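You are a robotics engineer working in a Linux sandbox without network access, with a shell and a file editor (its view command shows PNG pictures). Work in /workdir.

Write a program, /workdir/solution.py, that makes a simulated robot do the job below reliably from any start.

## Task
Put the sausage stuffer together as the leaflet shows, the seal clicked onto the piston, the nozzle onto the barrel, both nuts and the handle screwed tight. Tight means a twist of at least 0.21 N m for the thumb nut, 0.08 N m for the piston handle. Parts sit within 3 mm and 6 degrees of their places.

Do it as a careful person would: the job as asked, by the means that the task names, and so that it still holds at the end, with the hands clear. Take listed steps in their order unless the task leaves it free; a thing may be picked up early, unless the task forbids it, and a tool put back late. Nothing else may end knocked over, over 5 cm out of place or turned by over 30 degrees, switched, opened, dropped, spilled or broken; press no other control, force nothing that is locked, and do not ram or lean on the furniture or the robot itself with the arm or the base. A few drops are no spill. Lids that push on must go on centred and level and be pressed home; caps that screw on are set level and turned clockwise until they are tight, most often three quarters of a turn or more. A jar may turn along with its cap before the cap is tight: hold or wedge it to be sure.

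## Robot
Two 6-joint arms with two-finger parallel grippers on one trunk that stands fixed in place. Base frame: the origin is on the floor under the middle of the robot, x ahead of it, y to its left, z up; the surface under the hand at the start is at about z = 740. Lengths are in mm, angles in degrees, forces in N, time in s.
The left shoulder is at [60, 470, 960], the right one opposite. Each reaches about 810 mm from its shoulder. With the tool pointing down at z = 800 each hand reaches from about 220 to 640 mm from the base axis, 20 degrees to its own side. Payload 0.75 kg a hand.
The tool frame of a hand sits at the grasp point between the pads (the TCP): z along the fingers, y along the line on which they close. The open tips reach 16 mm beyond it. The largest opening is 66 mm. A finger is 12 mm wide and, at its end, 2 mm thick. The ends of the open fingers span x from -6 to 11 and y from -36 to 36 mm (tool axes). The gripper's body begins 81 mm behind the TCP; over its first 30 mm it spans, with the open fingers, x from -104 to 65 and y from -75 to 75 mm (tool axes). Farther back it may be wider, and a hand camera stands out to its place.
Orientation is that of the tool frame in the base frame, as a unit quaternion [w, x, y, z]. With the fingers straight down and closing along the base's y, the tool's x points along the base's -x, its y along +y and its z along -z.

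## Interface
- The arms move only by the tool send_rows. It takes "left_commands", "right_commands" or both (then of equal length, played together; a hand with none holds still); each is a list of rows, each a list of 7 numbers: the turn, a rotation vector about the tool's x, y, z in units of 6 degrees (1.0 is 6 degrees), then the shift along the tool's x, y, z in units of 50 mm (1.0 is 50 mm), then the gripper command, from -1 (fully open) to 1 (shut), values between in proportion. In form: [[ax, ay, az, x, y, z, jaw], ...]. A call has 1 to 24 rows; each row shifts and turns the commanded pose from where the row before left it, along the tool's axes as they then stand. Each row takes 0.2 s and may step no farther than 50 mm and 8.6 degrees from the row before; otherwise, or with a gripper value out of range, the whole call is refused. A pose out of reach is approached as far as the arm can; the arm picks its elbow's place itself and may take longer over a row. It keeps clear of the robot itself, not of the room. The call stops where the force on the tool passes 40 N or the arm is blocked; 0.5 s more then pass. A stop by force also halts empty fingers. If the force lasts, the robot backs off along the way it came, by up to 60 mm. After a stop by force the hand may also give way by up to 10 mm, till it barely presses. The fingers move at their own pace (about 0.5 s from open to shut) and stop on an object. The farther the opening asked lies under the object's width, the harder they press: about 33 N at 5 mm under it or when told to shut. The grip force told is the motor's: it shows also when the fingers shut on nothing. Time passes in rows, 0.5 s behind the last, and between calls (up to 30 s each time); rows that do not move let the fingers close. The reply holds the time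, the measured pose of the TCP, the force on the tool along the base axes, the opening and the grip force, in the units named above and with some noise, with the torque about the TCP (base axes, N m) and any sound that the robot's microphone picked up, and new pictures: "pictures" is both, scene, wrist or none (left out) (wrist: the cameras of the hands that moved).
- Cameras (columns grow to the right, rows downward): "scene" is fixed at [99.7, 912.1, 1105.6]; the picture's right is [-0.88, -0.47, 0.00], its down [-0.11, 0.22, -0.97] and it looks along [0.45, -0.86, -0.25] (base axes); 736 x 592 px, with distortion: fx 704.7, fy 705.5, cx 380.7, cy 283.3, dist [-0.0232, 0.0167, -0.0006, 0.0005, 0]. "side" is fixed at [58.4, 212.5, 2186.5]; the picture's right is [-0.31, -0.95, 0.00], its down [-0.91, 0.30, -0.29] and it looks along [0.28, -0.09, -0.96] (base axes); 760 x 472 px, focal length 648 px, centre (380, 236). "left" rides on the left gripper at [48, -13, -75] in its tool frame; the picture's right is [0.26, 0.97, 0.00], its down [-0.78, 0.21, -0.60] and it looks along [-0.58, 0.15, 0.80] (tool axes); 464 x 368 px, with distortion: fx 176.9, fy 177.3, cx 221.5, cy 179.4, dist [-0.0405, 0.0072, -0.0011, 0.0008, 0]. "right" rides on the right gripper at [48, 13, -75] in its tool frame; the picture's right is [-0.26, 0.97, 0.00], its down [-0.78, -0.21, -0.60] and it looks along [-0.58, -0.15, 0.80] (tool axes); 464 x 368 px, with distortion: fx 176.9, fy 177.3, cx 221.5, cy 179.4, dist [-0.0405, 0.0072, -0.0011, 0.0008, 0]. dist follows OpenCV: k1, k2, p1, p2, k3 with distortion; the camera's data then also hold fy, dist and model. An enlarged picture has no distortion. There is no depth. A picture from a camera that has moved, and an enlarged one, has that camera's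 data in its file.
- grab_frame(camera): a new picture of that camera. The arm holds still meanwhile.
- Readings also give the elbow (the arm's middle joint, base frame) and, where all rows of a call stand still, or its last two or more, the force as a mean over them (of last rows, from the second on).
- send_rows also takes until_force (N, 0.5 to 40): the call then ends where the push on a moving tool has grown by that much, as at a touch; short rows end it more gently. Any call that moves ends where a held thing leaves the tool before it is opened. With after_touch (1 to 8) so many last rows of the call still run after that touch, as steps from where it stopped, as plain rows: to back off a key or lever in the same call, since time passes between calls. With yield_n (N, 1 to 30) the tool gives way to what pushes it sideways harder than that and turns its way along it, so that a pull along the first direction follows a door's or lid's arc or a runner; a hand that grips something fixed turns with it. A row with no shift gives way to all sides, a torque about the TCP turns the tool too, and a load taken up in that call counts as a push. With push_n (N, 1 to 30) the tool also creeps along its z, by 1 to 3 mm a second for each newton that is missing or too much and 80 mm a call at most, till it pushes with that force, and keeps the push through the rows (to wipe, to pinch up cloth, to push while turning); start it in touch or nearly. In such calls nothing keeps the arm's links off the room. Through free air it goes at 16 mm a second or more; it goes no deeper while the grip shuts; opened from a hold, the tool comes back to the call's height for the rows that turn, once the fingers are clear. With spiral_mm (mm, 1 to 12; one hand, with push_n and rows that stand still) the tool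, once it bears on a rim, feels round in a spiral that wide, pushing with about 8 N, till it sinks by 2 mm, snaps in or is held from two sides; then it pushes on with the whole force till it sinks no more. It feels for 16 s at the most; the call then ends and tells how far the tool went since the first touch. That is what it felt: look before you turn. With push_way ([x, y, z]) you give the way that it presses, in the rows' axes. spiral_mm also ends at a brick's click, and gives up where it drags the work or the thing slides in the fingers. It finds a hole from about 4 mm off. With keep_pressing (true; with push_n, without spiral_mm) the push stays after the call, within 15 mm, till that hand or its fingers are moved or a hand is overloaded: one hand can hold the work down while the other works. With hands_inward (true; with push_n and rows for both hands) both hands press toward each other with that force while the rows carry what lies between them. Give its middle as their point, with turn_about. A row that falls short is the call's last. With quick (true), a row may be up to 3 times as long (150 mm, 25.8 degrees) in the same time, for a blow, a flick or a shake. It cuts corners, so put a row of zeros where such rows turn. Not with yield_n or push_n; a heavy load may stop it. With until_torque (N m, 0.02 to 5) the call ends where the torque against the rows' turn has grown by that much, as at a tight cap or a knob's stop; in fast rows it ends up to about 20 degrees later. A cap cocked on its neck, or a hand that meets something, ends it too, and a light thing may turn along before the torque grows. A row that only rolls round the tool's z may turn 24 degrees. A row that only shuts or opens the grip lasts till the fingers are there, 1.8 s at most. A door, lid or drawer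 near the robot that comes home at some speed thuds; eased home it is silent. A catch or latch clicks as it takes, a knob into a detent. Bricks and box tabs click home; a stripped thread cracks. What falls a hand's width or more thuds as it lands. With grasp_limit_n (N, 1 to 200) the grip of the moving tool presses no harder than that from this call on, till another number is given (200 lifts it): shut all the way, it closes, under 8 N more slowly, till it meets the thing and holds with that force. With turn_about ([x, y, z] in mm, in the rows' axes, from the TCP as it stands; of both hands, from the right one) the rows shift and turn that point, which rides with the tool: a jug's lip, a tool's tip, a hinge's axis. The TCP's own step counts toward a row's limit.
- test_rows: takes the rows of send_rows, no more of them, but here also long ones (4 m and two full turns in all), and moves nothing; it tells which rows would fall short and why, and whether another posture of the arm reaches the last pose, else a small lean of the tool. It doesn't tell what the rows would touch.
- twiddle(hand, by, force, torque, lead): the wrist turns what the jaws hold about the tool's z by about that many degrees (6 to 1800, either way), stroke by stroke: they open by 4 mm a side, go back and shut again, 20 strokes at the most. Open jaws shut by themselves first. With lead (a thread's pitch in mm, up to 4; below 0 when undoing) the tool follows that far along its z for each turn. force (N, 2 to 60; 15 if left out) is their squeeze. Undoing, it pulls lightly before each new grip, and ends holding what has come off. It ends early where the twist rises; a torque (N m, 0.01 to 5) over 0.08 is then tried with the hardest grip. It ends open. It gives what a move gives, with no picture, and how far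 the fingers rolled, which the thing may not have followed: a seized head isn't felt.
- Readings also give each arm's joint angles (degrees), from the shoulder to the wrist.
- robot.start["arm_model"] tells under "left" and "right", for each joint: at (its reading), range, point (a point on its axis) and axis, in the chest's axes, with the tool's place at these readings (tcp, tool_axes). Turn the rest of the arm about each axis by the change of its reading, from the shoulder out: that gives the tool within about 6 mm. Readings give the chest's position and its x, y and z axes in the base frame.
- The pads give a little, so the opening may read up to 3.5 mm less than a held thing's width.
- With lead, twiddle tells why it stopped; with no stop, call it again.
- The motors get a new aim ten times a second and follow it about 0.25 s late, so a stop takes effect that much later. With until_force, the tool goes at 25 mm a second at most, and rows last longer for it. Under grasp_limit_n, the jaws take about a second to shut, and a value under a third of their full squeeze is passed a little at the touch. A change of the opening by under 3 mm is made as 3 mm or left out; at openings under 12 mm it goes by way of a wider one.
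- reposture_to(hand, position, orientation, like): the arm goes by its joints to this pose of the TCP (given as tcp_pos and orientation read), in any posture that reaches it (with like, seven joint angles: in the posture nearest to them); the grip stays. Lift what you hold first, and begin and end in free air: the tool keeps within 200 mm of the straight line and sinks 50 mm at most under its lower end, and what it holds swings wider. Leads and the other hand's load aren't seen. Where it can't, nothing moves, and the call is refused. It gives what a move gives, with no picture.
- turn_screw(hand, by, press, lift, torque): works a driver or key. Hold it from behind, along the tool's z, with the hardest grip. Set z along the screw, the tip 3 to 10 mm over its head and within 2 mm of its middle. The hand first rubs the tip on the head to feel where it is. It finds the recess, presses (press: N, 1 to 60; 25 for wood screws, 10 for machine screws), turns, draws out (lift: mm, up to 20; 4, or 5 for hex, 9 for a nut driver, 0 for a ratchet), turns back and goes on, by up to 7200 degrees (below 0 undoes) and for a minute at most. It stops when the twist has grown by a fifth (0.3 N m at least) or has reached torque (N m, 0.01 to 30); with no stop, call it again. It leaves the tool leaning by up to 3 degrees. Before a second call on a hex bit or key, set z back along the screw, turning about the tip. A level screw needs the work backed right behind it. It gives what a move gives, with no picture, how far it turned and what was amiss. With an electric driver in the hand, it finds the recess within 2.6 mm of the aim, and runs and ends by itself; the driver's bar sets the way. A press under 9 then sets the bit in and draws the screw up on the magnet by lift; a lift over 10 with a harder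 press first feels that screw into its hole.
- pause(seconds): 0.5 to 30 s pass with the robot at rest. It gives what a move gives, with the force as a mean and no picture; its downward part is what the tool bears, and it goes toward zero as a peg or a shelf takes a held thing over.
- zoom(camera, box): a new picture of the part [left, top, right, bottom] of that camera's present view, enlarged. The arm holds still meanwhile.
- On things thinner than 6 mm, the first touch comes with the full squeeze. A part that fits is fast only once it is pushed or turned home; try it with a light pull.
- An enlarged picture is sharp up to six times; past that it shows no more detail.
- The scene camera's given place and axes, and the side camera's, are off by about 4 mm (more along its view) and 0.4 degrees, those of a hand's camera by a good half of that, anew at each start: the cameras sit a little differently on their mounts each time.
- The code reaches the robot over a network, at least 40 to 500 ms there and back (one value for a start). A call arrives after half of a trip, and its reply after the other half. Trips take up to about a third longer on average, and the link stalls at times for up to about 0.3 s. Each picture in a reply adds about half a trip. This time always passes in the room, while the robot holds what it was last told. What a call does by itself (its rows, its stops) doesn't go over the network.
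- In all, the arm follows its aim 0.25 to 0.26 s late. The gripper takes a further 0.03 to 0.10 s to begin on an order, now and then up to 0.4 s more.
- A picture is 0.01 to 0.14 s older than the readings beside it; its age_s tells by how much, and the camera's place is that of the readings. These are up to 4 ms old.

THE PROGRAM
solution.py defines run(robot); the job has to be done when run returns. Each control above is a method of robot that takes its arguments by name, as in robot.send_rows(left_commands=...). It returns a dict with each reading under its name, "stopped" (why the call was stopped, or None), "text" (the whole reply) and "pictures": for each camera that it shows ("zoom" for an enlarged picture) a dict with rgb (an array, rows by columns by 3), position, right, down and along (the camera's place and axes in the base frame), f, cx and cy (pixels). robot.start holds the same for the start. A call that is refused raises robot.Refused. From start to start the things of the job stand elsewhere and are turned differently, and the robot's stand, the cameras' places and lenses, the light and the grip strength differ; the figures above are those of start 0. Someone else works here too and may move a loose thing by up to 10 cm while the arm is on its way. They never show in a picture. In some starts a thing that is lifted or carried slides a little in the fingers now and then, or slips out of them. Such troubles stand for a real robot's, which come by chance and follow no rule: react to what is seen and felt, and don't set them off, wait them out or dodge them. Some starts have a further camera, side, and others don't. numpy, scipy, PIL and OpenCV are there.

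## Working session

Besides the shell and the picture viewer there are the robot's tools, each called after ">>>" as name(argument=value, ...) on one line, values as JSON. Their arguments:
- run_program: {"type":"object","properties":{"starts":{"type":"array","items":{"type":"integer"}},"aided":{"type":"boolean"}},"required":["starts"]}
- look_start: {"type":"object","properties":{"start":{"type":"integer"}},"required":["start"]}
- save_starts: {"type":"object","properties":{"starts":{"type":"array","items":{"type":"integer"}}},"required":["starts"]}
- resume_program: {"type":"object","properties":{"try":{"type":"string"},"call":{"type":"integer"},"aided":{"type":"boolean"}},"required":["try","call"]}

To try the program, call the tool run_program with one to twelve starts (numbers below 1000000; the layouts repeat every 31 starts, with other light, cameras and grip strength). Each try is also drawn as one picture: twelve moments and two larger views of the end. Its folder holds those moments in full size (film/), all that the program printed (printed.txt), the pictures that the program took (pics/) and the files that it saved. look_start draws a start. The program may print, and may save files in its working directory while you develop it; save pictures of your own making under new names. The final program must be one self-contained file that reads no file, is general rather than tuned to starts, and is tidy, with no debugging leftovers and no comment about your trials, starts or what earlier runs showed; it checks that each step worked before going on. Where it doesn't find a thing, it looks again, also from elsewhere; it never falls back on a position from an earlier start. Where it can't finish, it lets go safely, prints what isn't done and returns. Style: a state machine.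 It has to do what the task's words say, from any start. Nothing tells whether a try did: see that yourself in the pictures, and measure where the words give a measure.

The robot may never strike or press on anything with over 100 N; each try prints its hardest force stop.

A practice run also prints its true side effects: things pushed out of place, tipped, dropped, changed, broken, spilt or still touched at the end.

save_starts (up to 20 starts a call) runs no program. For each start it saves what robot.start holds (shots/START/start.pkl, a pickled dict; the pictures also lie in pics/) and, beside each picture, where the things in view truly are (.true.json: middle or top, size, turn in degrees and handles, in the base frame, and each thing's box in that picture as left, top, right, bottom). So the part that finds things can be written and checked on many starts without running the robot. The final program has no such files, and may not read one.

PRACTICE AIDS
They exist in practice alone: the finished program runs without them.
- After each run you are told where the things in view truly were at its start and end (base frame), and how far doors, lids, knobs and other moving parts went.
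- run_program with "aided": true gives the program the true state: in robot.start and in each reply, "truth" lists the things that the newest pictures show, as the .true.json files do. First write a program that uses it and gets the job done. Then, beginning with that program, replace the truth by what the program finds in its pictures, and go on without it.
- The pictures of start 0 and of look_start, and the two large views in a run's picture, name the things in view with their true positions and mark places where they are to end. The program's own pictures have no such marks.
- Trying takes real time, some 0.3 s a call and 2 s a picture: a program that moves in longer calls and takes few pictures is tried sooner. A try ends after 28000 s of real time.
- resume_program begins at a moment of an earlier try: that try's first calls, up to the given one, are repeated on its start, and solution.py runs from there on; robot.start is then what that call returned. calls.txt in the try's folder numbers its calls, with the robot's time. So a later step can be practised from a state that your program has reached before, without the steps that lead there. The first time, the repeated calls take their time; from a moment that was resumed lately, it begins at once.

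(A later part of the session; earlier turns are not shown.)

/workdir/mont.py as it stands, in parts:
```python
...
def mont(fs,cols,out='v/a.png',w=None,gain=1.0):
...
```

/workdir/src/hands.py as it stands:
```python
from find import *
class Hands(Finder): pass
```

```bash
cd /workdir/src; cat drag.py arm.py
```

```text
from plan import *

# ------------------------------------------------------- placing the base

Drag = namedtuple("Drag", "move post blockers")
DRAG_COST, DRAG_STEP, DRAG_STEPS = 4.0, 15.0, 12
PIVOT_ARM = 160.0   # drawn sideways by a post, the base turns about a point this far from that post
BASE_RIM = np.concatenate([oblong(62.5, 100, 19.5, 3), *[[(x, y), (-x, -y)] for x, y in
                           ((62.5, 0), (62.5, 40), (62.5, -40), (0, 100))]]) @ [1, 1j]


class Chart:
    """Distances to the things in a room, at one height, for points given as complex numbers."""

    def __init__(self, room, height, only=None, ignore=()):
        x, y = np.meshgrid(np.arange(0, 800, 5.0), np.arange(-500, 500, 5.0), indexing="ij")
        ignore = [*ignore, *[name for name in room.names if only is not None and name not in only]]
        self.grid = room.gaps(np.c_[x.ravel(), y.ravel(), np.full(x.size, height)], ignore).reshape(x.shape)

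    def __call__(self, z):
        i, j = np.rint(z.real / 5).astype(int), np.rint(z.imag / 5).astype(int) + 100
        return self.grid[np.clip(i, 0, len(self.grid) - 1), np.clip(j, 0, self.grid.shape[1] - 1)]


def level_pose(middle, facing):
    return shift(middle.real, middle.imag, TABLE) @ rz(np.degrees(np.angle(facing)))


def dragged(middle, facing, post, step):
    """The base's middle and facing (complex) after a post at `post` along its y was moved by a small step."""
    moved = middle + 1j * post * facing + step
    facing = facing * np.exp(-1j * np.sign(post) * (step / facing).real / PIVOT_ARM)
    return moved - 1j * post * facing, facing


class Siting:
    """Finds where the base should stand for the arms to reach all of it, and how to drag it there."""

    def __init__(self, world):
        self.world, self.planner = world, Planner(world)
        self.todo = [name for name in LOOSE_PARTS if not is_mounted(world, name)]
        room, B = self.planner.rooms["left"], world.pose("base")
        self.start = complex(*B[:2, 3]), complex(*B[:2, 0])
        fixed = ["table", *[name for name, _ in world.group("base")]]
        self.small = [name for name in self.todo if kind_of(name) in ("nut", "handle")]
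        self.walls = Chart(room, TABLE + 9, ignore=fixed + self.small)
        self.walls.grid = np.minimum(self.walls.grid, np.arange(0, 800, 5.0)[:, None] - work_area(world)[0][0] + 15)
        self.movable = {name: Chart(room, TABLE + 9, only=[name]) for name in self.small}
        self.headroom = Chart(room, TABLE + CUP_FLOOR + OUTLET_Z, ignore=fixed + ["barrel", "nozzle"])
        self.takers = {name: [hand for hand in SIDE if self.planner.choose(
            name, np.zeros((1, 0, 4, 4)), GRASPS[kind_of(name)], hands=[hand])] for name in self.small}

    def rim(self, chart, middle, facing):
        return chart(middle[..., None] + facing[..., None] * BASE_RIM).min(-1)

    def overhead(self, hand, z, height):
        """The strain of an upright tool over points."""
        T = np.tile(np.eye(4), (len(z), 1, 1))
        outward = z - complex(*shoulder(hand)[:2])
        T[:, 0, 3], T[:, 2, 3] = abs(outward), height
        return strain(self.world.postures(hand, frame(shoulder(hand) * [1, 1, 0]) @ rz(-45 * SIDE[hand]) @ T
                                          @ tool_frame((0, 0, 0), 180)))

    def screw_cost(self, name, z, height):
        return np.min([self.overhead(hand, z, height) + RELAY_COST * (hand not in self.takers[name])
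                       for hand in SIDE], 0)

    def rough_cost(self, middle, facing):
        """About how hard the rest of the job would be with the base there."""
        cost = sum((np.maximum(abs(middle - complex(*shoulder(hand)[:2])) - 640, 0) / 35) ** 2 for hand in SIDE)
        if "handle" in self.todo:
            cost += self.screw_cost("handle", middle, TABLE + 250)
        nuts = [nut for nut in NUTS if nut in self.todo]
        cost += np.min([sum((self.screw_cost(nut, middle + 1j * y * facing, TABLE + 210) for nut, y in zip(nuts, posts)),
                            np.zeros(len(middle))) for posts in ((POST_Y, -POST_Y), (-POST_Y, POST_Y))], 0)
        if "nozzle" in self.todo:
            line = middle[:, None] + facing[:, None] * np.array([80, 105, 130, 160, 190])
            cost += (np.maximum(28 - (self.headroom(line) + [0, 0, -4, 4, 6]).min(1), 0) / 3.5) ** 2
            cost += (np.maximum(abs(line[:, 2] - complex(*shoulder("left")[:2])) - 620, 0) / 35) ** 2
        return cost

    def candidates(self):
        """Ways of up to three drags: rough cost, end pose, and the first drag's post, step and length."""
        middle, facing = (np.array([z]) for z in self.start)
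        least = min(7.0, self.rim(self.walls, middle, facing)[0] - 1)
        spent, first, hit = np.zeros(1), np.zeros((1, 3), complex), np.zeros((1, len(self.small)), bool)
        found = [(self.rough_cost(middle, facing), spent, middle, facing, first)]
        posts, steps = (a.ravel() for a in np.meshgrid([POST_Y, -POST_Y], DRAG_STEP * np.exp(np.arange(24) * 1j * np.pi / 12)))
        for depth in range(3):
            k, j = np.divmod(np.arange(len(middle) * len(posts)), len(posts))
            m, f, h, reached = middle[k], facing[k], hit[k], []
            for n in range(1, DRAG_STEPS + 1):
                m, f = dragged(m, f, posts[j], steps[j])
                arms = np.min([abs(m + 1j * posts[j] * f - complex(*shoulder(hand)[:2])) for hand in SIDE], 0)
                ok = (self.rim(self.walls, m, f) > least) & (arms < 700)
                m, f, k, j, h = m[ok], f[ok], k[ok], j[ok], h[ok]
                for i, name in enumerate(self.small):
                    h[:, i] |= self.rim(self.movable[name], m, f) < 12
                cost = spent[k] + DRAG_COST + n * 0.12 + RELAY_COST * (h.sum(1) - hit[k].sum(1))
                how = first[k] if depth else np.c_[posts[j], steps[j], np.full(len(j), n)]
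                reached.append((cost, m, f, how, h.copy()))
            spent, middle, facing, first, hit = (np.concatenate(column) for column in zip(*reached))
            order = np.argsort(spent)
            cells = np.rint(np.c_[middle.real / 10, middle.imag / 10, np.angle(facing) / 0.17]) @ [1, 1e3, 1e6]
            keep = order[np.unique(cells[order], return_index=True)[1]]
            cost = spent[keep] + self.rough_cost(middle[keep], facing[keep])
            found.append((cost, spent[keep], middle[keep], facing[keep], first[keep]))
            keep = keep[np.argsort(np.minimum(cost, spent[keep] + 25) + RANDOM.uniform(0, 12, len(keep)))[:400]]
            spent, middle, facing, first, hit = spent[keep], middle[keep], facing[keep], first[keep], hit[keep]
        return [np.concatenate(column) for column in zip(*found)]

    def true_cost(self, B, limit):
        """The cost of fitting all the rest with the base at B; endless if it is over the limit."""
        world, total = self.world.imagine("base", B), 0.0
        for name in self.todo:
            joint, seat = JOINTS[kind_of(name)], free_seats(world, name)[0]
            if name != "seal":
                moves = Planner(world).moves(name, 3 if name in self.small or rank(world.pose(name)) else 0)
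                total += sum(move.cost for move in moves)
                if total > limit or not moves:
                    return np.inf
                ends = [world.pose(joint.target) @ seat for seat in free_seats(world, name)]
                seat = free_seats(world, name)[np.argmin([gap(T, moves[-1].way[-1])[0] for T in ends])]
            world = world.imagine(name, seat, joint.target)
        return total

    def drag(self, post, step, count):
        """A drag with its hand and grasp and the small parts that lie in its way, or None."""
        track = [self.start]
        for _ in range(count):
            track.append(dragged(*track[-1], post, step))
        middle, facing = np.array(track[1:]).T
        blockers = [name for name in self.small if self.rim(self.movable[name], middle, facing).min() < 12]
        world = self.world
        for name in blockers:
            world = world.imagine(name, shift(z=-1000))
        way = [level_pose(*pose) for pose in track[1:]]
        move = Planner(world).choose("base", [way], post_grasps(post), TRAYS)
        return move and Drag(move, post, blockers)

    def plan(self):
        """The base's best place and the first drag towards it (None if it is there)."""
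        rough, spent, middle, facing, first = self.candidates()
        best, tried, drags = (np.inf, None, None), [], {}
        for k in [0, *np.argsort(rough)[:4000]]:
            if len(tried) > (8 if best[1] is not None else 40) or spent[k] > best[0]:
                break
            if not np.isfinite(rough[k]) or any(abs(middle[k] - m) + 90 * abs(facing[k] - f) < 35 for m, f in tried):
                continue
            how = first[k][0].real, first[k][1], int(first[k][2].real)
            if k and how not in drags:
                drags[how] = self.drag(*how) if len(drags) < 60 else None
            if not k or drags[how]:
                tried.append((middle[k], facing[k]))
                cost = spent[k] + (drags[how].move.cost / 2 if k else 0)
                cost += self.true_cost(level_pose(middle[k], facing[k]), best[0] - cost)
                if cost < best[0]:
                    best = cost, level_pose(middle[k], facing[k]), drags.get(how)
        return best
from drag import *

# ------------------------------------------------------------- arm control

JOINT_GRAIN = np.array([0.03, 0.04, 0.05, 0.1, 0.08, 0.15])
STIFFNESS = np.array([88.0, 220.0, 120.0, 56.0, 60.0, 20.0])


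class Trouble(Exception):
    """A step did not go as planned."""


class NoWay(Trouble):
    """A move is out of reach or not clear; nothing has moved."""


class Dropped(Trouble):
    """What a hand held has left it."""


def friction(q):
    """How far each aim has to lead its joint before it slides; the shoulder's grows with the reach."""
    reach = 306 * math.sin(math.radians(q[1] + 11)) + 300 * math.sin(math.radians(q[1] + q[2]))
    return np.array([0.3, 0.16 + 0.00105 * reach, 0.36, 0.1, 0.12, 0.22])


def read_pose(reply, hand):
    w, x, y, z = reply[hand + "_orientation"]
    return frame(reply[hand + "_tcp_pos"], Rotation.from_quat([x, y, z, w]).as_matrix())


class Arm:
    """One arm. Each joint sticks until its aim leads it by `sag`, give or take its friction (degrees)."""

    def __init__(self, rig, hand):
        self.rig, self.world, self.hand = rig, rig.world, hand
        start = rig.robot.start
        self.aim = read_pose(start, hand)
        self.camera_offset = start["pictures"][hand]["position"] - (self.aim @ CAMERA_MOUNT[hand])[:3, 3]
        self.sag = np.zeros(6)
        self.note(start)
        self.width, self.holding, self.held_width = WIDEST, None, 0.0

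    def note(self, reply):
        hand = self.hand
        angles = np.delete(reply[hand + "_joint angles"], 2)
        exact = inverse(hand, read_pose(reply, hand), angles)
        self.q = angles if exact is None or abs(exact - angles).max() > 1 else exact
        self.force = np.array(reply.get(hand + "_mean force", reply[hand + "_contact_force"]))
        self.torque = np.array(reply[hand + "_ft_torque"])
        self.opening = self.world.openings[hand] = reply[hand + "_opening"]
        self.world.move_joints(hand, self.q)

    def note_picture(self, picture):
        q = inverse(self.hand, frame(-self.camera_offset) @ picture.stated @ inv(CAMERA_MOUNT[self.hand]), self.q)
        if q is not None:
            self.world.move_joints(self.hand, q)

    @property
    def pose(self):
        return self.world.tool(self.hand, self.q)

    @property
    def load(self):
        return self.world.group(self.hand)

    @property
    def lag(self):
        aimed = inverse(self.hand, self.aim, self.q)
        return self.sag if aimed is None else wrap(aimed - self.q)

    def lead(self, q, force, torque=(0, 0, 0)):
        """How far the aims have to lead the joints for the tool to exert a force (N) and a torque (N m)."""
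        J = jacobian(self.hand, q)
        return np.degrees(np.degrees(J[:3].T) @ force / 1000 + J[3:].T @ torque) / STIFFNESS

    def lose_aim(self):
        self.aim = forward(self.hand, self.q + self.sag - self.lead(self.q, self.force, self.torque))

    def rows(self, aims):
        """Rows that lead the aim through the given poses, none of them too long."""
        rows = []
        for goal in aims:
            start, (distance, angle) = self.aim, gap(self.aim, goal)
            rolling = distance < 0.01 and start[:3, 2] @ goal[:3, 2] > 1 - 1e-9
            count = int(max(distance / 48, angle / (23.9 if rolling else 8.3))) + 1
            for k in range(count):
                aim = blend(start, goal, (k + 1) / count)
                step = np.round(untwist(inv(self.aim) @ aim), 5)
                step[:5] *= not rolling
                rows.append([*(step[3:] / 6), *(step[:3] / 50), 1 - 2 * self.width / WIDEST])
                self.aim = self.aim @ twist(step)
        return [[float(x) for x in row] for row in rows]

    def play(self, aims, **options):
        """Send the aim through poses (as the motors read them). Returns whether all were played."""
        rows = self.rows(aims)
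        for k in range(0, len(rows), 24):
            reply = self.rig.call("send_rows", **{self.hand + "_commands": rows[k:k + 24]}, **options)
            halted = reply["stopped"] or "out of reach" in reply["text"]
            if "pose is now the measured one" in reply["text"]:
                self.aim = read_pose(reply, self.hand)
            elif halted or "push_n" in options:
                self.lose_aim()
            if self.holding and ("left the tool" in str(reply["stopped"]) or self.opening < self.held_width / 2 - 1):
                name, self.holding = self.holding, None
                self.world.attach(name, None)
                self.world.forget(name)
                raise Dropped(f"the {name} slipped out of the {self.hand} hand")
            if halted:
                return False
        return True

    def follow(self, path, forces=None, rest=1, **options):
        """Lead the joints along a path, each aimed beyond its friction in the way that it has to go.
        `forces` are what the tool is to exert at each of its points."""
        before, reached, pulled, aims = self.q, self.q, np.zeros(6), []
        travel = abs(np.array(path) - before).max(0)
        for k, q in enumerate(path):
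            moving = abs(q - reached) > JOINT_GRAIN
            pulled = np.where(moving, np.sign(q - reached), pulled)
            reached = np.where(moving, q, reached)
            lead = self.sag + pulled * friction(q) + (0 if forces is None else self.lead(q, forces[k]))
            aims.append(forward(self.hand, reached + lead))
        done = self.play(aims + aims[-1:] * rest, **options)
        if done and forces is None:
            error = self.lag - self.sag
            sliding = (pulled != 0) & ((travel > 0.8) | ((self.q - before) * pulled > 0.05) | (error * pulled > friction(q)))
            error -= np.where(sliding, pulled * friction(q), np.clip(error, -friction(q), friction(q)))
            self.sag += (0.9 if travel.max() > 4 else 0.5) * error
        return done

    def solve(self, T, near=None):
        q = self.world.solve(self.hand, T, self.q if near is None else near)
        if q is None or (q < JOINT_LOW).any() or (q > JOINT_HIGH).any():
            raise NoWay(f"the {self.hand} arm can't reach")
        return q

    def line(self, goal, step, start=None):
        """The joint path that takes the fingers straight to a pose."""
        start, path = self.pose if start is None else start, [self.q]
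        distance, angle = gap(start, goal)
        count = int(max(distance / step, angle / min(7, step / 2.5))) + 1
        for k in range(count):
            path.append(self.solve(blend(start, goal, (k + 1) / count), path[-1]))
        return path[1:]

    def glide(self, goal, step=12, **options):
        path = self.line(goal, step)
        if len(path) > 1:
            path.insert(-1, 0.25 * path[-2] + 0.75 * path[-1])
        return self.follow(path, **options)

    def settle(self, goal, tolerance=0.6, point=(0, 0, 0), loose=(0, 0, 0), tries=7):
        """Bring a point of the hand to its place within the tolerance (mm); twice that along `loose`."""
        for k in range(tries):
            error = apply(goal, point) - apply(self.pose, point)
            axes = rz(bearing(goal[:3, 3] - shoulder(self.hand)))[:3, :3]
            judged = (error - 0.6 * (error @ loose) * np.array(loose)) @ axes
            if gap(self.pose, goal)[1] > 0.5 + 0.4 * tolerance:
                self.glide(goal)
            elif np.linalg.norm(judged) > tolerance * (1 + 0.6 * k / tries):
                self.glide(frame(axes @ np.where(abs(judged) > tolerance / 2, error @ axes, 0)) @ self.pose)
            else:
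                break

    def push(self, goal, force=(0, 0, 0), step=4, rest=2, **options):
        """Go straight towards a pose that lies in touch with something, and press on by a force there."""
        path = self.line(goal, step)
        ramp = np.linspace(0, 1, int(np.linalg.norm(force) / 2.5) + 2)[1:]
        forces = [np.zeros(3)] * (len(path) - 1) + [share * np.array(force) for share in ramp]
        return self.follow(path + path[-1:] * (len(ramp) - 1), forces, rest, **options)

    def travel(self, goal, opening=None):
        """Go to a pose of the fingers by a way that is clear."""
        room = Room(self.world, self.hand)
        self.width = self.width if opening is None else opening
        q = self.solve(goal, inverse(self.hand, goal))
        path = route(room, self.q, q, max(self.width, self.opening), self.load)
        if path is None:
            raise NoWay(f"no clear way for the {self.hand} arm")
        path = [self.q] + path
        path = [0.6 * path[0] + 0.4 * path[1], *path[1:-1], 0.3 * path[-2] + 0.7 * path[-1], path[-1]]
        if not self.follow(path):
            raise Trouble(f"the {self.hand} arm was stopped on its way: {self.rig.reply['stopped']}")

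    def jaws(self, width, **options):
        self.width = float(np.clip(width, 0, WIDEST))
        self.play([self.aim], **options)

    def roll(self, angle, step=23.0, **options):
        """Turn the last joint alone: clockwise, seen from behind the fingers."""
        count = int(abs(angle) / step) + 1
        return self.play([self.aim @ rz(angle * (k + 1) / count) for k in range(count)], **options)
```

```bash
cd /workdir/src; cat rig.py find.py harness.py dev.py
```

```text
from arm import *

# ----------------------------------------------------------------- looking


CLOSE_SLANTS = ((12, 35), (30, 15), (55, 0), (75, -15))


def lens_pixels(lens, points):
    """Where points before a camera appear in its own picture; not a number outside its view."""
    xy = points[:, :2] / np.maximum(points[:, 2:], 1e-3)
    square = (xy ** 2).sum(1, keepdims=True)
    k1, k2 = lens.get("dist", (0, 0))[:2]
    uv = [lens["cx"], lens["cy"]] + lens["f"] * xy * (1 + k1 * square + k2 * square ** 2)
    inside = (points[:, 2] > 10) & (square[:, 0] < 3.5) & (uv >= 0).all(1) & (uv <= lens["size"]).all(1)
    return np.where(inside[:, None], uv, np.nan)


def ball(middle, radius):
    return middle + radius * unit(np.indices((3, 3, 3)).reshape(3, -1).T - 0.999)


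class Rig:
    """The robot with its two arms, its cameras and the world model."""

    def __init__(self, robot):
        self.robot, self.world, self.reply = robot, World(), robot.start
        self.arms = {hand: Arm(self, hand) for hand in SIDE}
        self.lenses = {}
        for name, data in robot.start["pictures"].items():
            self.lenses[name] = {**data, "rgb": None, "size": np.array(data["rgb"].shape[1::-1])}
            if name not in SIDE:
                self.world.put(name + " camera", camera_frame(data), (4, 4, 8, 0.4, 0.4, 0.4))

    def call(self, control, **arguments):
        self.reply = getattr(self.robot, control)(**arguments)
        for arm in self.arms.values():
            arm.note(self.reply)
        return self.reply

    def park(self, hand):
        home = tool_frame((310, 420 * SIDE[hand], 1070), 180 - 12 * SIDE[hand])
        if gap(self.arms[hand].pose, home)[0] > 60:
            self.arms[hand].travel(home)

    def go(self, hand, goal, opening=None):
        """Travel to a pose, with the other arm out of the way if need be."""
        try:
            self.arms[hand].travel(goal, opening)
        except NoWay:
            self.park(OTHER[hand])
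            self.arms[hand].travel(goal, opening)

    def points(self, name):
        if name in SIDE:
            tips = FINGER_POINTS[FINGER_POINTS[:, 2] > -36] + [0, self.world.openings[name] / 2, 0]
            return apply(self.world.pose(name), np.r_[tips, tips * [1, -1, 1]])
        return apply(self.world.pose(name), PART_POINTS[kind_of(name)])

    def frame_box(self, camera, points, margin=8.0):
        """The part of a camera's view that shows the points, or None if it shows none."""
        lens = self.lenses[camera]
        uv = lens_pixels(lens, apply(inv(self.world.pose(camera + " camera")), points))
        if np.isnan(uv).all():
            return None
        low, high, size = np.nanmin(uv, 0) - margin, np.nanmax(uv, 0) + margin, lens["size"]
        half = size / 2 * np.clip(((high - low) / size).max(), 1 / 6, 1)
        middle = np.clip((low + high) / 2, half, size - half)
        return [int(round(x)) for x in (*(middle - half), *(middle + half))]

    def zoom(self, camera, box=None):
        box = box or [0, 0, *map(int, self.lenses[camera]["size"])]
        picture = Picture(self.robot.zoom(camera=camera, box=box)["pictures"]["zoom"])
        if camera in SIDE:
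            self.arms[camera].note_picture(picture)
        return picture

    def read(self, picture, camera, names, least=0.4):
        """Fit things to a picture, and take in those that agree with it."""
        seen = {}
        for name in names:
            fit = self.world.fit(picture, camera + " camera", name)
            if fit.count >= 20 and fit.score > least and fit.surprise < 6:
                self.world.accept(camera + " camera", name, fit)
                seen[name] = fit
        return seen

    def look(self, camera, names, points=None):
        """Take an enlarged picture of things (or of given points on them) and correct the model by it."""
        points = np.concatenate([self.points(name) for name in names]) if points is None else points
        T, covariance, _ = self.world.expect(names[0], camera + " camera")
        middle = apply(inv(self.world.pose(names[0])), points.mean(0))
        A = carry(frame(middle))[:3]
        blur = math.sqrt(np.trace(A @ covariance @ A.T)) / max(np.linalg.norm(apply(T, middle)), 50)
        box = self.frame_box(camera, points, 6 + 2 * blur * self.lenses[camera]["f"])
        return {} if box is None else self.read(self.zoom(camera, box), camera, names)

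    def foresee(self, camera, names, points, watch):
        """The variances of `watch` (rows over the state) that a look would leave."""
        world, lens, P = self.world, self.lenses[camera], self.world.P
        box = self.frame_box(camera, points)
        if box is not None:
            scale = lens["size"][0] / (box[2] - box[0])
            view = Lens(lens["f"] * scale, (np.array([lens["cx"], lens["cy"]]) - box[:2]) * scale, lens["size"])
            for name in names:
                T, J = world.relative(name, camera + " camera")
                outline = Outline(view, world.meshes(name), T, world.screens(camera + " camera", name), spacing=12)
                if len(outline) >= 10:
                    G = outline.project(T)[2]
                    H, noise = G.T @ G, world.expect(name, camera + " camera")[2]
                    P = P - P @ J.T @ np.linalg.inv(np.eye(6) + H @ (J @ P @ J.T + noise)) @ H @ J @ P
        return np.einsum("ij,jk,ik->i", watch, P, watch)

    def best_view(self, hand, names, points, watch, tried=()):
        """The clear pose from which a free hand's camera would tell most, and what it would leave."""
        arm, room = self.arms[hand], Room(self.world, hand)
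        kept, options = self.world.joints[hand], [(np.inf, None)]
        for T in RANDOM.permutation(viewpoints(hand, points.mean(0), (160, 230, 320), CLOSE_SLANTS)):
            q = self.world.postures(hand, T)
            if (len(options) < 16 and all(gap(T, old)[0] > 50 for old in tried) and np.isfinite(strain(q))
                    and room.clearance(q, arm.opening, arm.load, T=T, enough=20) > 20):
                self.world.joints[hand] = q
                options.append((self.foresee(hand, names, points, watch).sum(), T))
        self.world.joints[hand] = kept
        return min(options, key=lambda option: option[0])

    def measure(self, name, other, pivot, needed, points=None, free=(), looks=4):
        """Look from the most telling sides until one frame is known against another within `needed`
        (at `pivot`). The hands `free` may move for it. Returns the things that were seen."""
        world, seen, tried = self.world, set(), []
        names = [n for n in (other, name) if n not in SIDE and n is not None]
        points = np.concatenate([self.points(n) for n in names]) if points is None else points
        cameras = [camera for camera in self.lenses if camera != "side"]
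        for _ in range(looks):
            if seen and (world.doubt(name, other, pivot) < needed).all():
                break
            watch = carry(pivot) @ world.relative(name, other)[1] / np.array(needed)[:, None]
            options = [(self.foresee(camera, names, points, watch).sum(), camera, None) for camera in cameras]
            if not options or min(options)[0] > 1.5:
                for hand in free:
                    left, T = self.best_view(hand, names, points, watch, tried)
                    options += [] if T is None else [(1.3 * left, hand, T)]
            if not options:
                break
            _, camera, T = min(options, key=lambda option: option[0])
            if T is not None:
                tried.append(T)
                try:
                    self.arms[camera].travel(T)
                except NoWay:
                    continue
            cameras = [c for c in cameras if c != camera]
            seen |= set(self.look(camera, names, points))
        return seen
from rig import *

# ----------------------------------------------------------------- finding

HIGH_SLANTS = ((75, 5), (65, 5), (55, 10), (45, 20))
LEVEL, LEANING = (25, 25, 0.4, 0.3, 0.3, 8), (25, 25, 3, 7, 7, 8)
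SURE = 0.55


def region(middle, half):
    """Least and greatest x and y of a piece of the table."""
    return np.array(middle[:2]) - half, np.array(middle[:2]) + half


def lattice(low, high, step):
    counts = np.ceil((high - low) / step).astype(int)
    return low + (np.indices(counts).reshape(2, -1).T + 0.5) * (high - low) / counts


def sweep(world, picture, camera, name, area, rests):
    """Where in an area a part's outline agrees best with a picture: scores, rests and poses, the best first."""
    back, found = inv(world.pose(camera + " camera")), []
    scale = picture.f / np.linalg.norm(apply(back, [*np.mean(area, 0), TABLE]))
    radius = MESH[kind_of(name)].radius
    level = int(np.clip(np.log2(radius * scale / 9), 1, 3))
    step = 1.4 * 2 ** level / scale
    half = (area[1] - area[0]) / np.ceil((area[1] - area[0]) / 150) / 2
    for cell in lattice(*area, 150):
        places = np.pad(lattice(cell - half, cell + half, step), ((0, 0), (0, 1)))
        places[:, 2] = TABLE if kind_of(name) in ("base", "tray") else floor_height(world, places)
        for rest in rests:
            count = 1 if rest.period == 1 else int(radius / step / 2) + 1
            turns = np.array([rz(angle) for angle in (np.arange(count) + 0.5) * 30 / count - 15])
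            for yaw in range(0, rest.period, 30):
                T = back @ shift(*cell, TABLE) @ rz(yaw) @ rest.pose
                outline = Outline(picture, world.meshes(name), T, spacing=max(3, radius * scale / 7), margin=1e4)
                poses = np.tile(turns @ rz(yaw) @ rest.pose, (len(places), 1, 1))
                poses[:, :3, 3] += np.repeat(places, count, 0)
                if len(outline) >= 12:
                    scores = outline.scores(T, back @ poses, level)
                    found.append((scores.max(), rest, poses[scores.argmax()]))
    return sorted(found, key=lambda option: -option[0]), step


class Finder(Rig):
    """Looking for things whose place is not known."""

    def try_pose(self, picture, camera, name, rest, T, step, slack):
        """Fit a part to a picture, about where a sweep has seen it."""
        world, middle = self.world, MESH[kind_of(name)].middle
        world.put(name, T, (0.01, 0.01, 0.01, 0.01, 0.01, 12 if kind_of(name) in ("nut", "piston") else 0.01))
        world.loosen(name, slack, inv(rest.pose))
        expected, covariance, _ = world.expect(name, camera + " camera")
        ray = unit(expected[:3, :3].T @ apply(expected, middle))
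        across = (np.eye(3) - np.outer(ray, ray)) @ carry(frame(middle))[:3]
        covariance = np.linalg.inv(np.linalg.inv(covariance) + across.T @ across / (0.6 * step) ** 2)
        return Fit(picture, world.meshes(name), expected, covariance, world.screens(camera + " camera", name))

    def examine(self, camera, name, guesses, step):
        """Look closely at a place, and take the part in if one of the guessed poses there is borne out."""
        points = np.concatenate([apply(T, PART_POINTS[kind_of(name)]) for _, T in guesses])
        box = self.frame_box(camera, points, 10)
        if box is None:
            return False
        picture, best = self.zoom(camera, box), (0,)
        for rest, T in guesses:
            for slack, share in ((LEVEL, 1), (LEANING, 0.88))[:1 if kind_of(name) in ("base", "tray") else 2]:
                fit = self.try_pose(picture, camera, name, rest, T, step, slack)
                evidence = share * fit.score * fit.count ** 0.35 * (fit.score > SURE and fit.count > 40)
                best = max(best, (evidence, fit, self.world.imagine(name, T), rest, slack), key=lambda option: option[0])
        if best[0]:
            _, fit, world, rest, slack = best
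            self.world.put(name, world.pose(name), (0.01, 0.01, 0.01, 0.01, 0.01, 12))
            self.world.loosen(name, slack, inv(rest.pose))
            self.world.accept(camera + " camera", name, fit)
        else:
            self.world.forget(name)
        return bool(best[0])

    def scan(self, camera, names, area, any_way_up):
        """Look over an area with a camera from where it is."""
        world, corners = self.world, np.array([(x, y, z) for x in np.linspace(*area, 3)[:, 0]
                                               for y in np.linspace(*area, 3)[:, 1] for z in (TABLE, TABLE + 60)])
        box = self.frame_box(camera, corners, 12)
        if box is None:
            return
        picture = self.zoom(camera, box)
        for name in names:
            rests = RESTS[kind_of(name)][:None if any_way_up or name == "nozzle" else 1]
            found, step = sweep(world, picture.without(world.screens(camera + " camera", name)), camera, name, area, rests)
            for _ in range(2):
                found = [option for option in found if option[0] > 0.22]
                if not found or name in world.parts:
                    break
                middles = np.array([apply(T, MESH[kind_of(name)].middle) for _, _, T in found])
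                here = np.linalg.norm(middles - middles[0], axis=1) < 10 + MESH[kind_of(name)].radius / 3
                guesses = {}
                for (score, rest, T), near in zip(found, here):
                    if near and score > 0.75 * found[0][0]:
                        guesses.setdefault(id(rest), (rest, T))
                self.examine(camera, name, list(guesses.values()), step)
                found = [option for option, near in zip(found, here) if not near]

    def overview(self, middle, earlier=(), distance=430, hands=tuple(SIDE)):
        """Bring a free hand's camera high over a point, away from earlier places. Returns the hand, or None."""
        options = []
        for hand in [hand for hand in hands if not self.arms[hand].holding]:
            for T in viewpoints(hand, np.array([*middle[:2], TABLE]), (distance,), HIGH_SLANTS):
                novelty = min([gap(T, old)[0] for old in earlier] + [250])
                cost = strain(self.world.postures(hand, T)) + (1200 - T[2, 3]) / 40 - novelty / 30 + gap(
                    T, tool_frame((0, 0, 0), bearing(shoulder(hand)[:2] - middle[:2])))[1] / 60
                options += [(cost, hand, T)] if T[2, 3] > TABLE + 230 and np.isfinite(cost) else []
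        for _, hand, T in sorted(options, key=lambda option: option[0])[:6]:
            try:
                self.park(OTHER[hand])
                self.arms[hand].travel(T, WIDEST)
                return hand
            except NoWay:
                continue
        return None

    def find(self, names, area, views=3, any_way_up=False):
        """Look for parts in an area from several sides. Returns whether all are known now."""
        earlier = []
        for k in range(views):
            missing = [name for name in names if name not in self.world.parts]
            if missing:
                hand = self.overview(np.mean(area, 0), earlier)
                earlier += [self.arms[hand].pose] if hand else []
                self.scan(hand or "scene", missing, area, any_way_up)
        return all(name in self.world.parts for name in names)
from dev import *
import rig as R, os, builtins
from hands import *
os.makedirs('ov',exist_ok=True)
LOG=open('log.txt','a')
def say(*a): print(*a,file=LOG,flush=True)
STATE={'n':0,'calls':0,'wrench':[]}
def fmt(T): return '(%.1f %.1f %.1f | yaw %.1f tilt %.1f)'%(*T[:3,3],yaw_of(T),tilt_of(T))
def _read(self,picture,camera,names,least=0.4,_o=R.Rig.read):
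    W=self.world; fits=[]; of=W.fit
    def fit(p,c,n,start=None):
        T0=W.relative(n,c)[0]; f=of(p,c,n,start); fits.append((n,f,untwist(inv(T0)@f.pose),W.screens(c,n))); return f
    W.fit=fit
    try: seen=_o(self,picture,camera,names,least)
    finally: del W.fit
    STATE['n']+=1
    say('  pic %d %s f=%.0f:'%(STATE['n'],camera,picture.f),'; '.join('%s%s %.2f n%d s%.1f %s'%(n,'' if n in seen else ' REJECT',f.score,f.count,f.surprise,np.round(d,1)) for n,f,d,_ in fits))
    from see import Outline
    im=(255*(picture.rgb[:,:,::-1]/255.)**.75).astype(np.uint8).copy()
    for n,f,_,scr in fits:
        o=Outline(picture,W.meshes(n),f.pose,scr,spacing=6)
        if len(o):
            for p in o.project(f.pose)[0]: cv2.circle(im,tuple(int(x) for x in p*16),12,(0,255,0) if n in seen else (255,0,255),-1,cv2.LINE_AA,4)
    cv2.imwrite('ov/%03d.jpg'%STATE['n'],im)
    return seen
R.Rig.read=_read
def _call(self,control,_o=R.Rig.call,**k):
    r=_o(self,control,**k); STATE['calls']+=1
    for t in r.get('truth',[]): STATE.setdefault('truth',{})[t['name']]=t
    extra=[l for l in r['text'].split('\n') if not l.startswith(('clock','left_','right_','left joints','right joints','chest','stops so far','picture','truth')) and l.strip()]
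    if control!='zoom' and (r['stopped'] or extra): say('  call',STATE['calls'],control,r['stopped'],' / '.join(extra)[:400])
    return r
R.Rig.call=_call
def _zoom(self,camera,box=None,_o=R.Rig.zoom):
    STATE['calls']+=1; return _o(self,camera,box)
R.Rig.zoom=_zoom
def seed(job,start):
    W=job.world; tr=truth(start)
    for n,ts in tr.items():
        if n not in NAME: continue
        k=NAME[n]; ts=sorted([t for t in ts if t['centre'][0]<560 or k!='tray'],key=lambda t:-t['centre'][1])
        for i,t in enumerate(ts):
            name=k if k not in('nut','tray') else (('left ','right ') if k=='tray' else ('first ','second '))[i if len(ts)>1 else int(t['centre'][1]<0)]+k
            T=true_pose(t)
            if k=='tray': T[2,3]=740
            W.put(name,T,(3,3,.3,.3,.3,3))
def save(job,tag):
    robot=job.robot; job.robot=None
    pickle.dump((job,STATE),open('state_%s.pkl'%tag,'wb')); job.robot=robot
    say('SAVED',tag,'at call',STATE['calls'])
def load(robot,path):
    job,st=pickle.load(open(path,'rb')); job.robot=robot; STATE.update(st); return job
def status(job,hand,tag=''):
    a=job.arms[hand]; say(tag,'tool',fmt(a.pose),'open %.1f'%a.opening,'F',np.round(a.force,1),'M',a.torque,'call',STATE['calls'])
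def rel(job,name,other,tag=''):
    h=[h for h in SIDE if job.world.rides_on(name,h)]
    say(tag,name,'in',other,fmt(job.world.relative(name,other)[0]),'sd',np.round(job.world.doubt(name,other),1),'F',np.round(job.arms[h[0]].force,1) if h else '','call',STATE['calls'])
def inhand(job,hand,name,grasp): say('in hand',untwist(job.world.relative(name,hand)[0]@grasp.pose),job.world.doubt(name,hand),'open',job.arms[hand].opening)


import find as F
def draw_fit(picture,W,camera,name,f,ok):
    STATE['n']+=1
    im=(255*(picture.rgb[:,:,::-1]/255.)**.75).astype(np.uint8).copy()
    o=Outline(picture,W.meshes(name),f.pose,W.screens(camera+' camera',name),spacing=6)
    if len(o):
        for p in o.project(f.pose)[0]: cv2.circle(im,tuple(int(x) for x in p*16),12,(0,255,0) if ok else (255,0,255),-1,cv2.LINE_AA,4)
    cv2.imwrite('ov/%03d.jpg'%STATE['n'],im)
def _try(self,picture,camera,name,rest,T,step,slack,_o=F.Finder.try_pose):
    f=_o(self,picture,camera,name,rest,T,step,slack)
    draw_fit(picture,self.world,camera,name,f,f.score>SURE)
    say('  pic %d try %s %s tilt%.0f %s f=%.0f score %.2f n%d s%.1f'%(STATE['n'],camera,name,tilt_of(rest.pose),'level' if slack[2]<1 else 'lean',picture.f,f.score,f.count,f.surprise),fmt(self.world.pose(camera+' camera')@f.pose))
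    return f
F.Finder.try_pose=_try
def _sweep(world,picture,camera,name,area,rests,_o=F.sweep):
    t=time.time(); found,step=_o(world,picture,camera,name,area,rests)
    out=[]
    for s,r,T in found:
        if len(out)<3 and all(gap(T,U)[0]>40 for _,U in out): out.append((s,T))
    STATE['n']+=1; im=(255*(picture.rgb[:,:,::-1]/255.)**.75).astype(np.uint8).copy()
    im[abs(picture.field(0)[0])==0]//=2
    for (s,T),c in zip(out,((0,255,0),(0,255,255),(0,0,255))):
        T=inv(world.pose(camera+' camera'))@T; o=Outline(picture,world.meshes(name),T,spacing=4)
        if len(o):
            for p in o.project(T)[0]: cv2.circle(im,tuple(int(x) for x in p*16),10,c,-1,cv2.LINE_AA,4)
    cv2.imwrite('ov/%03d.jpg'%STATE['n'],im)
    say('  pic %d sweep %s %s f=%.0f step %.1f %.1fs:'%(STATE['n'],camera,name,picture.f,step,time.time()-t),'; '.join('%.2f (%.0f %.0f)'%(s,*T[:2,3]) for s,T in out))
    return found,step
F.sweep=_sweep
def compare(job,s):
    L=pickle.load(open('/workdir/layouts.pkl','rb'))[s%31] if isinstance(s,int) else s
    W=job.world; out=[]
    for name in ['base',*TRAYS,*LOOSE_PARTS]:
        if name not in W.parts: out.append(name+' MISSING'); continue
        k=kind_of(name); T=W.pose(name); ts=[true_pose(t) for n,v in L.items() if NAME.get(n)==k for t in v]
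        U=min(ts,key=lambda U:gap(U,T)[0]); per=RESTS[k][0].period; dy=(yaw_of(T)-yaw_of(U)+per/2)%per-per/2
        out.append('%s%s %s y%.0f t%.0f'%('BAD ' if np.linalg.norm(T[:2,3]-U[:2,3])>14 else '',name,np.round(T[:3,3]-U[:3,3]).astype(int),dy,tilt_of(T)))
    say('COMPARE',' | '.join(out))
def which_layout(job):
    L=pickle.load(open('/workdir/layouts.pkl','rb')); p=job.robot.start['pictures']['scene']['position']
    return min(range(31),key=lambda k:gap(true_pose(L[k]['stuffer base'][0]),job.world.pose('base'))[0]+gap(true_pose(L[k]['stuffer base'][0]),job.world.pose('base'))[1])
import pickle,time
from kin import *
def pose(r,h):
    q=r[h+'_orientation']; return frame(r[h+'_tcp_pos'],Rotation.from_quat([q[1],q[2],q[3],q[0]]).as_matrix())
def joints(r,h): return np.delete(r[h+'_joint angles'],2)
class A0:
    def __init__(s,robot,h):
        s.r=robot;s.h=h;s.cmd=pose(robot.start,h);s.last=robot.start;s.jaw=-1;s.log=[]
        s.band=np.array([.2,.6,.6,.3,.3,.5])
    @property
    def T(s): return pose(s.last,s.h)
    @property
    def q(s): return inverse(s.h,s.T,joints(s.last,s.h))
    def send(s,Ts,**k):
        for i in range(0,len(Ts),24):
            rows=[]
            for T in Ts[i:i+24]:
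                D=inv(s.cmd)@T; rows.append(list(rotvec(D)/6)+list(D[:3,3]/50)+[s.jaw]); s.cmd=T
            s.last=s.r.send_rows(**{s.h+'_commands':rows},**k)
            s.log.append((s.cmd,{a:b for a,b in s.last.items() if a!='pictures'}))
            if s.last['stopped']: print('STOP',s.last['stopped']); break
        return s.last
    def line(s,T,step=40,still=0,**k):
        d,a=gap(s.cmd,T); n=int(max(d/step,a/8))+1
        return s.send([blend(s.cmd,T,(i+1)/n) for i in range(n)]+[T]*still,**k)
    def settle(s,T,n=4,show=False):
        qs=inverse(s.h,T,s.q)
        for i in range(n):
            q=s.q; c=inverse(s.h,s.cmd,q); e=qs-q; lag=c-q
            if show: print('   ',np.round(s.T[:3,3]-T[:3,3],1),np.round(e,2),np.round(lag,2))
            if gap(s.T,T)[0]<.3 and gap(s.T,T)[1]<.3: break
            tol=np.array([.02,.03,.04,.1,.07,.2])
            new=c.copy()
            for j in range(6):
                if abs(e[j])<tol[j]: continue
                sg=np.sign(e[j])
                new[j]=qs[j]+sg*max(sg*lag[j],.7*s.band[j])
            s.send([forward(s.h,new)]*2)
        if show: print('  =',np.round(s.T[:3,3]-T[:3,3],1),np.round(qs-s.q,2))
def truth(r): 
    d={}
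    for t in r.get('truth',[]): d.setdefault(t['name'],[]).append(t)
    return d
def cam_of(p): return frame(p['position'],np.array([p['right'],p['down'],p['along']]).T)
import json
def loadpic(f):
    p=json.load(open(f[:-4]+'.json')); p['rgb']=cv2.imread(f)[:,:,::-1].copy(); return p
def overlay(pic,items,screens=(),s=2,gain=.75):
    from see import Outline
    im=cv2.resize((255*(pic.rgb[:,:,::-1]/255.)**gain).astype(np.uint8),None,fx=s,fy=s,interpolation=cv2.INTER_CUBIC)
    for group,T in items:
        o=Outline(pic,group,T,screens,spacing=5)
        if not len(o.points): continue
        uv,n,J=o.project(T); off,w,_=o.match(T,.7)
        for p,a,b in zip(uv,off,w):
            cv2.circle(im,tuple(int(x) for x in ((p+.5)*s-.5)*16),14,(0,255,0) if abs(a)<1 and b>.3 else (255,128,0),-1,cv2.LINE_AA,4)
    return im
NAME={'stuffer base':'base','stuffer barrel':'barrel','sausage nozzle':'nozzle','stuffer piston':'piston','piston seal':'seal','guide bridge':'bridge','thumb nut':'nut','piston handle':'handle','parts tray':'tray'}
def true_pose(t):
    n=NAME.get(t['name']); c=t['centre']; z=t['foot_top_z'][0]; y=t['yaw']
    if n in('base','bridge','tray'): return frame((c[0],c[1],z))@rz(y-90)
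    if n=='barrel': return frame((c[0],c[1],z))@rz(y-90)@shift(-17)
    if n=='nozzle': return frame(c)@rz(y-90)@shift(-50)
    if n in('nut','piston'): y+=30
    return frame((c[0],c[1],z))@rz(y)
np.set_printoptions(suppress=True,linewidth=170,precision=2)
```

```bash
cd /workdir; cat mont.py; grep COMPARE runs/033_start10*/log.txt; ls runs/033_start102; python3 mont.py runs/033_start102/ov 3 5 6 18 20 21 31 41 51 2>&1 | tail -3
```

```text
import cv2,sys,numpy as np,glob
def mont(fs,cols,out='v/a.png',w=None,gain=1.0):
    ims=[cv2.imread(f) if isinstance(f,str) else f for f in fs]
    W=w or max(i.shape[1] for i in ims)
    ims=[cv2.resize(i,(W,int(i.shape[0]*W/i.shape[1])),interpolation=cv2.INTER_AREA if W<i.shape[1] else cv2.INTER_CUBIC) for i in ims]
    if gain!=1: ims=[(255*(i/255.)**(1/gain)).astype(np.uint8) for i in ims]
    for f,i in zip(fs,ims):
        if isinstance(f,str): cv2.putText(i,f.split('/')[-1][:-4],(3,14),0,.45,(0,255,255),1)
    rows=[]
    for k in range(0,len(ims),cols):
        r=ims[k:k+cols];H=max(i.shape[0] for i in r)
        r=[np.pad(i,((0,H-i.shape[0]),(0,0),(0,0))) for i in r]
        while len(r)<cols: r.append(r[0]*0)
        rows.append(np.hstack(r))
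    cv2.imwrite(out,np.vstack(rows))
if __name__=='__main__':
    mont(sys.argv[4:],int(sys.argv[1]),w=int(sys.argv[2]) or None,gain=float(sys.argv[3]))
runs/033_start100/log.txt:COMPARE base [ 7 -5  0] y0 t0 | left tray [ 0 10  0] y2 t0 | right tray [ 5 -1  0] y0 t0 | barrel [-6 12  0] y-152 t0 | nozzle [0 9 0] y2 t0 | seal [ 5 -5  0] y-0 t0 | piston [ 3 -5  0] y-0 t0 | bridge [ 4 -4  0] y0 t0 | first nut [ 8 -4  0] y0 t0 | second nut [ 9 -8  0] y-1 t0 | handle [ 4 -3  0] y0 t0
runs/033_start101/log.txt:COMPARE base [-4  6  0] y-0 t0 | left tray [ 7 -3  0] y-1 t0 | right tray [ 2 -2  0] y1 t0 | barrel [ 4 -6  0] y-158 t0 | nozzle [ 3 -5  0] y-1 t0 | seal [0 0 0] y0 t0 | piston [ 2 -1  0] y1 t0 | bridge [ 0 -2  0] y1 t0 | first nut [ 4 -7  0] y-0 t0 | second nut [-1 -4  0] y1 t0 | handle [-1 -2  0] y2 t0
runs/033_start102/log.txt:COMPARE base [ 2 -2  0] y0 t0 | BAD left tray [29 -4  0] y-0 t0 | BAD right tray [40 13  0] y2 t0 | barrel [ 1 -1  0] y-112 t0 | nozzle [ 3 -1  0] y-0 t0 | BAD seal [-16  11   0] y0 t0 | BAD piston [-12  11   0] y1 t0 | BAD bridge [-12   9   0] y2 t0 | first nut [2 0 0] y0 t0 | second nut [-6 -1 -4] y1 t0 | handle MISSING
calls.txt
film
film.png
log.txt
ov
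pics
printed.txt
solution.py
    mont(sys.argv[4:],int(sys.argv[1]),w=int(sys.argv[2]) or None,gain=float(sys.argv[3]))
                      ~~~^^^^^^^^^^^^^
ValueError: invalid literal for int() with base 10: 'runs/033_start102/ov'
```

```bash
cd /workdir; cat > m.sh <<'E'
#!/bin/bash
# m.sh rundir cols width pic...
d=$1; c=$2; w=$3; shift 3; fs=""
for n in "$@"; do fs="$fs $(printf "%s/ov/%03d.jpg" $d $n)"; done
python3 /workdir/mont.py $c $w 1 $fs
E
chmod +x m.sh; ./m.sh runs/033_start102 3 464 3 5 6 18 20 21 31 41 51
```

```text
(no output)
```

View /workdir/v/a.png

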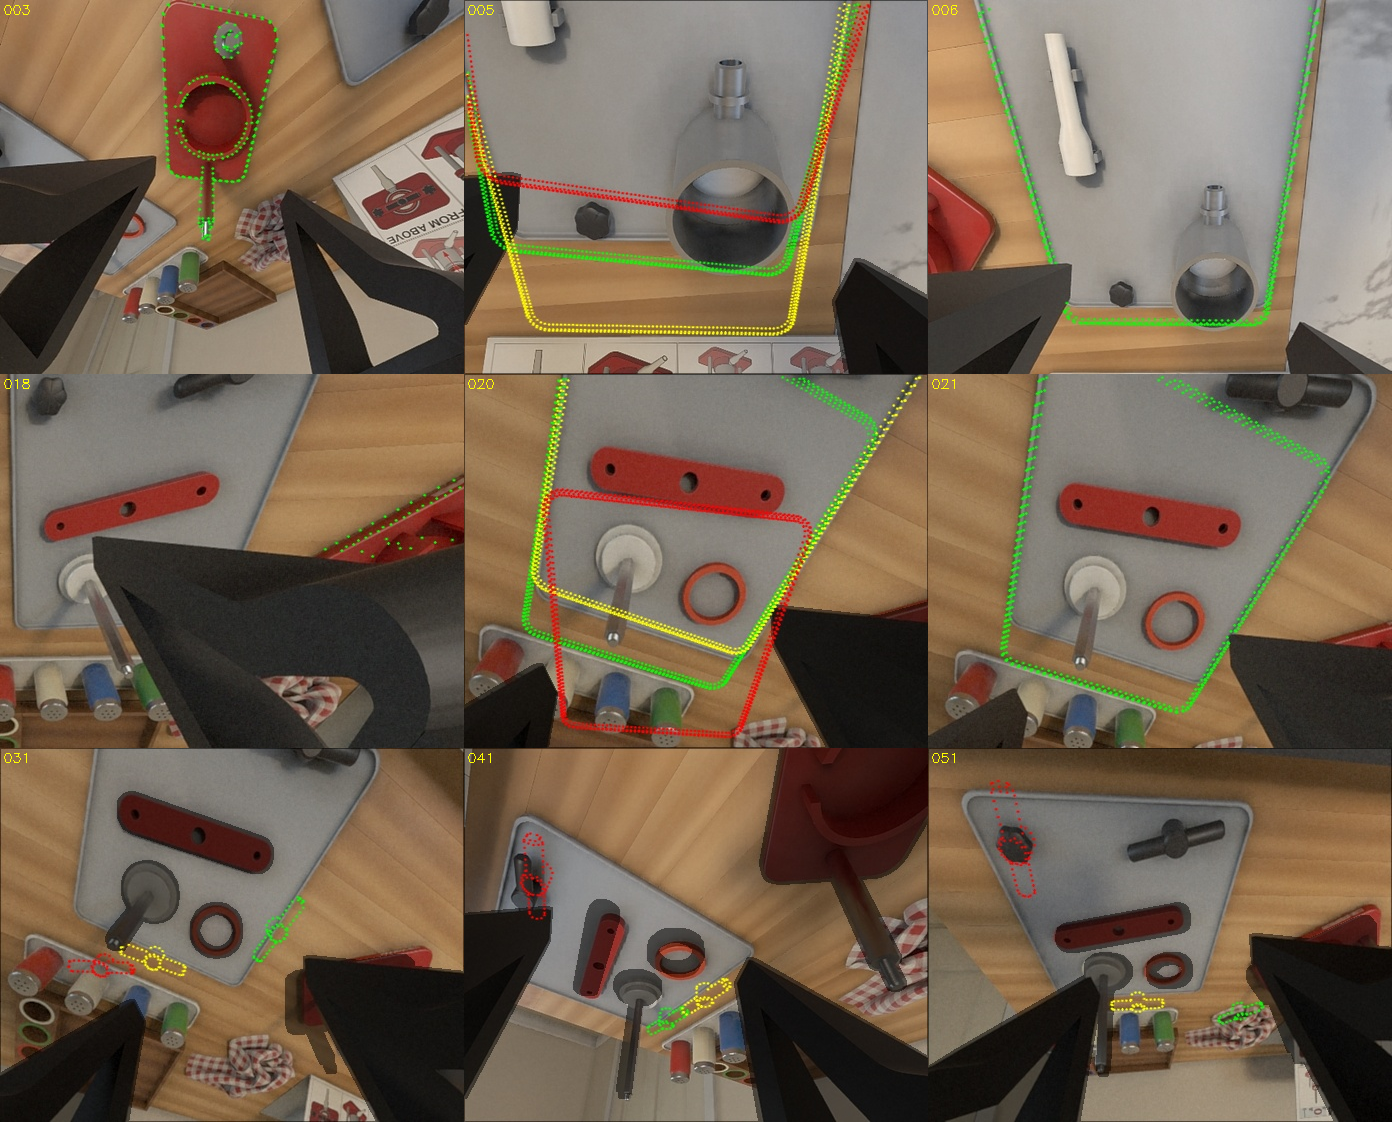

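```bash
cd /workdir; cat src_old/hands.py; sed -n '/^def bring/,/^def [a-z]*(/p' src_old/harness.py; ls runs | tr '\n' ' '
```

```text
from rig import *

# ------------------------------------------------------------- taking hold

BACK_OFF = 45.0


class Hands(Rig):
    """Taking, carrying and letting go."""

    def park(self, hand):
        home = tool_frame((330, 400 * SIDE[hand], 1060), 180 - 12 * SIDE[hand])
        if gap(self.arms[hand].pose, home)[0] > 60:
            self.arms[hand].travel(home)

    def go(self, hand, goal, opening=None):
        """Travel to a pose, with the other arm out of the way if need be."""
        try:
            self.arms[hand].travel(goal, opening)
        except NoWay:
            self.park(OTHER[hand])
            self.arms[hand].travel(goal, opening)

    def choose(self, name, ways, hands=tuple(SIDE), mating=(), grasps=None):
        """The easiest hand, grasp and way for moving a part. A way is a list of poses the part has to take."""
        at, options = self.world.pose(name), []
        for hand in hands:
            for grasp in grasps or GRASPS[kind_of(name)]:
                taking = [posture(hand, T) for T in (at @ grasp.pose, at @ grasp.pose @ shift(z=-BACK_OFF))]
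                if any(q is None for q in taking):
                    continue
                for way in ways:
                    giving = [posture(hand, T @ grasp.pose) for T in way]
                    if all(q is not None for q in giving):
                        cost = grasp.cost + strain(taking[0]) + max([strain(q) for q in giving], default=0)
                        options.append((cost, hand, grasp, way, taking, giving))
        rooms = {hand: Room(self.world, hand, other_arm=False) for hand in hands}
        spare, best = {}, (np.inf,)
        for cost, hand, grasp, way, taking, giving in sorted(options, key=lambda option: option[0])[:400]:
            if cost > best[0]:
                break
            room, load = rooms[hand], [(name, inv(grasp.pose))]
            if (hand, grasp) not in spare:
                spare[hand, grasp] = min(room.clearance(q, grasp.opening, T=forward(hand, q))
                                         for q in taking)
            least = spare[hand, grasp]
            for q in giving:
                if least > 1:
                    least = min(least, room.clearance(q, grasp.opening, load, mating, [*mating, "table"], forward(hand, q)))
            if least > 1:
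                best = min(best, (cost + (max(12 - least, 0) / 5) ** 2, hand, grasp, way), key=lambda option: option[0])
        return best[1:] or None

    def take(self, hand, name, grasp):
        """Close the fingers on a part."""
        world, arm = self.world, self.arms[hand]
        self.go(hand, world.pose(name) @ grasp.pose @ shift(z=-BACK_OFF), grasp.opening)
        if name not in self.look(hand, [name]):
            raise Trouble(f"the {name} is not where it was")
        arm.glide(world.pose(name) @ grasp.pose @ shift(z=-28))
        arm.settle(world.pose(name) @ grasp.pose @ shift(z=-28), 1.5)
        self.look(hand, [name])
        goal = world.pose(name) @ grasp.pose
        arm.glide(goal, 7)
        arm.settle(goal, 0.8)
        arm.jaws(0)
        arm.jaws(0)
        if abs(arm.opening - grasp.width + 1) > 4:
            raise Trouble(f"the fingers did not close on the {name}")
        self.hold(hand, name, grasp)

    def hold(self, hand, name, grasp):
        held = self.world.relative(name, hand)[0]
        held = shift(y=-(held @ grasp.pose)[1, 3]) @ held
        self.world.put(name, held, EXACT, hand)
        self.world.loosen(name, (1.2, 0.8, 1.2, 3, 3, 3), inv(held))

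    def let_go(self, hand, name, parent, opening):
        self.arms[hand].jaws(opening)
        self.world.attach(name, parent)
def bring(job,hand,name,target,seat,out,entry,needed,radius=55,focus=None):
    W=job.world; a=job.arms[hand]; out=np.array(out,float)
    def tool(x): return W.pose(target)@frame(x*out)@seat@inv(W.relative(name,hand)[0])
    job.go(hand,tool(entry+16))
    for x in (entry+10,entry+5):
        a.glide(tool(x))
        job.measure(name,target,np.eye(4),needed,ball(apply(W.pose(target),seat[:3,3]+out*entry if focus is None else focus),radius),free=[OTHER[hand]])
        rel(job,name,target)
    d=-W.pose(target)[:3,:3]@out
    a.settle(tool(entry+3),.6,W.relative(name,hand)[0][:3,3],d); rel(job,name,target,'settled')
    return tool,d
def fetch(job,name,target,seats,out,entry,mating,hands=tuple(SIDE)):
003_start14 004_start0 005_start0 006_start0 007_start24 008_start17 009_start17 009_start24 009_start25 010_start24 011_start24 012_start24 013_start24 014_start24 015_start24 016_start24 017_start17 017_start2 017_start25 018_start25 019_start24 020_start24 021_start55 022_start55 023_start55 024_start55 025_start55 026_start55 027_start55 028_start55 029_start55 030_start55 031_start55 032_start35 033_start100 033_start101 033_start102 
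```

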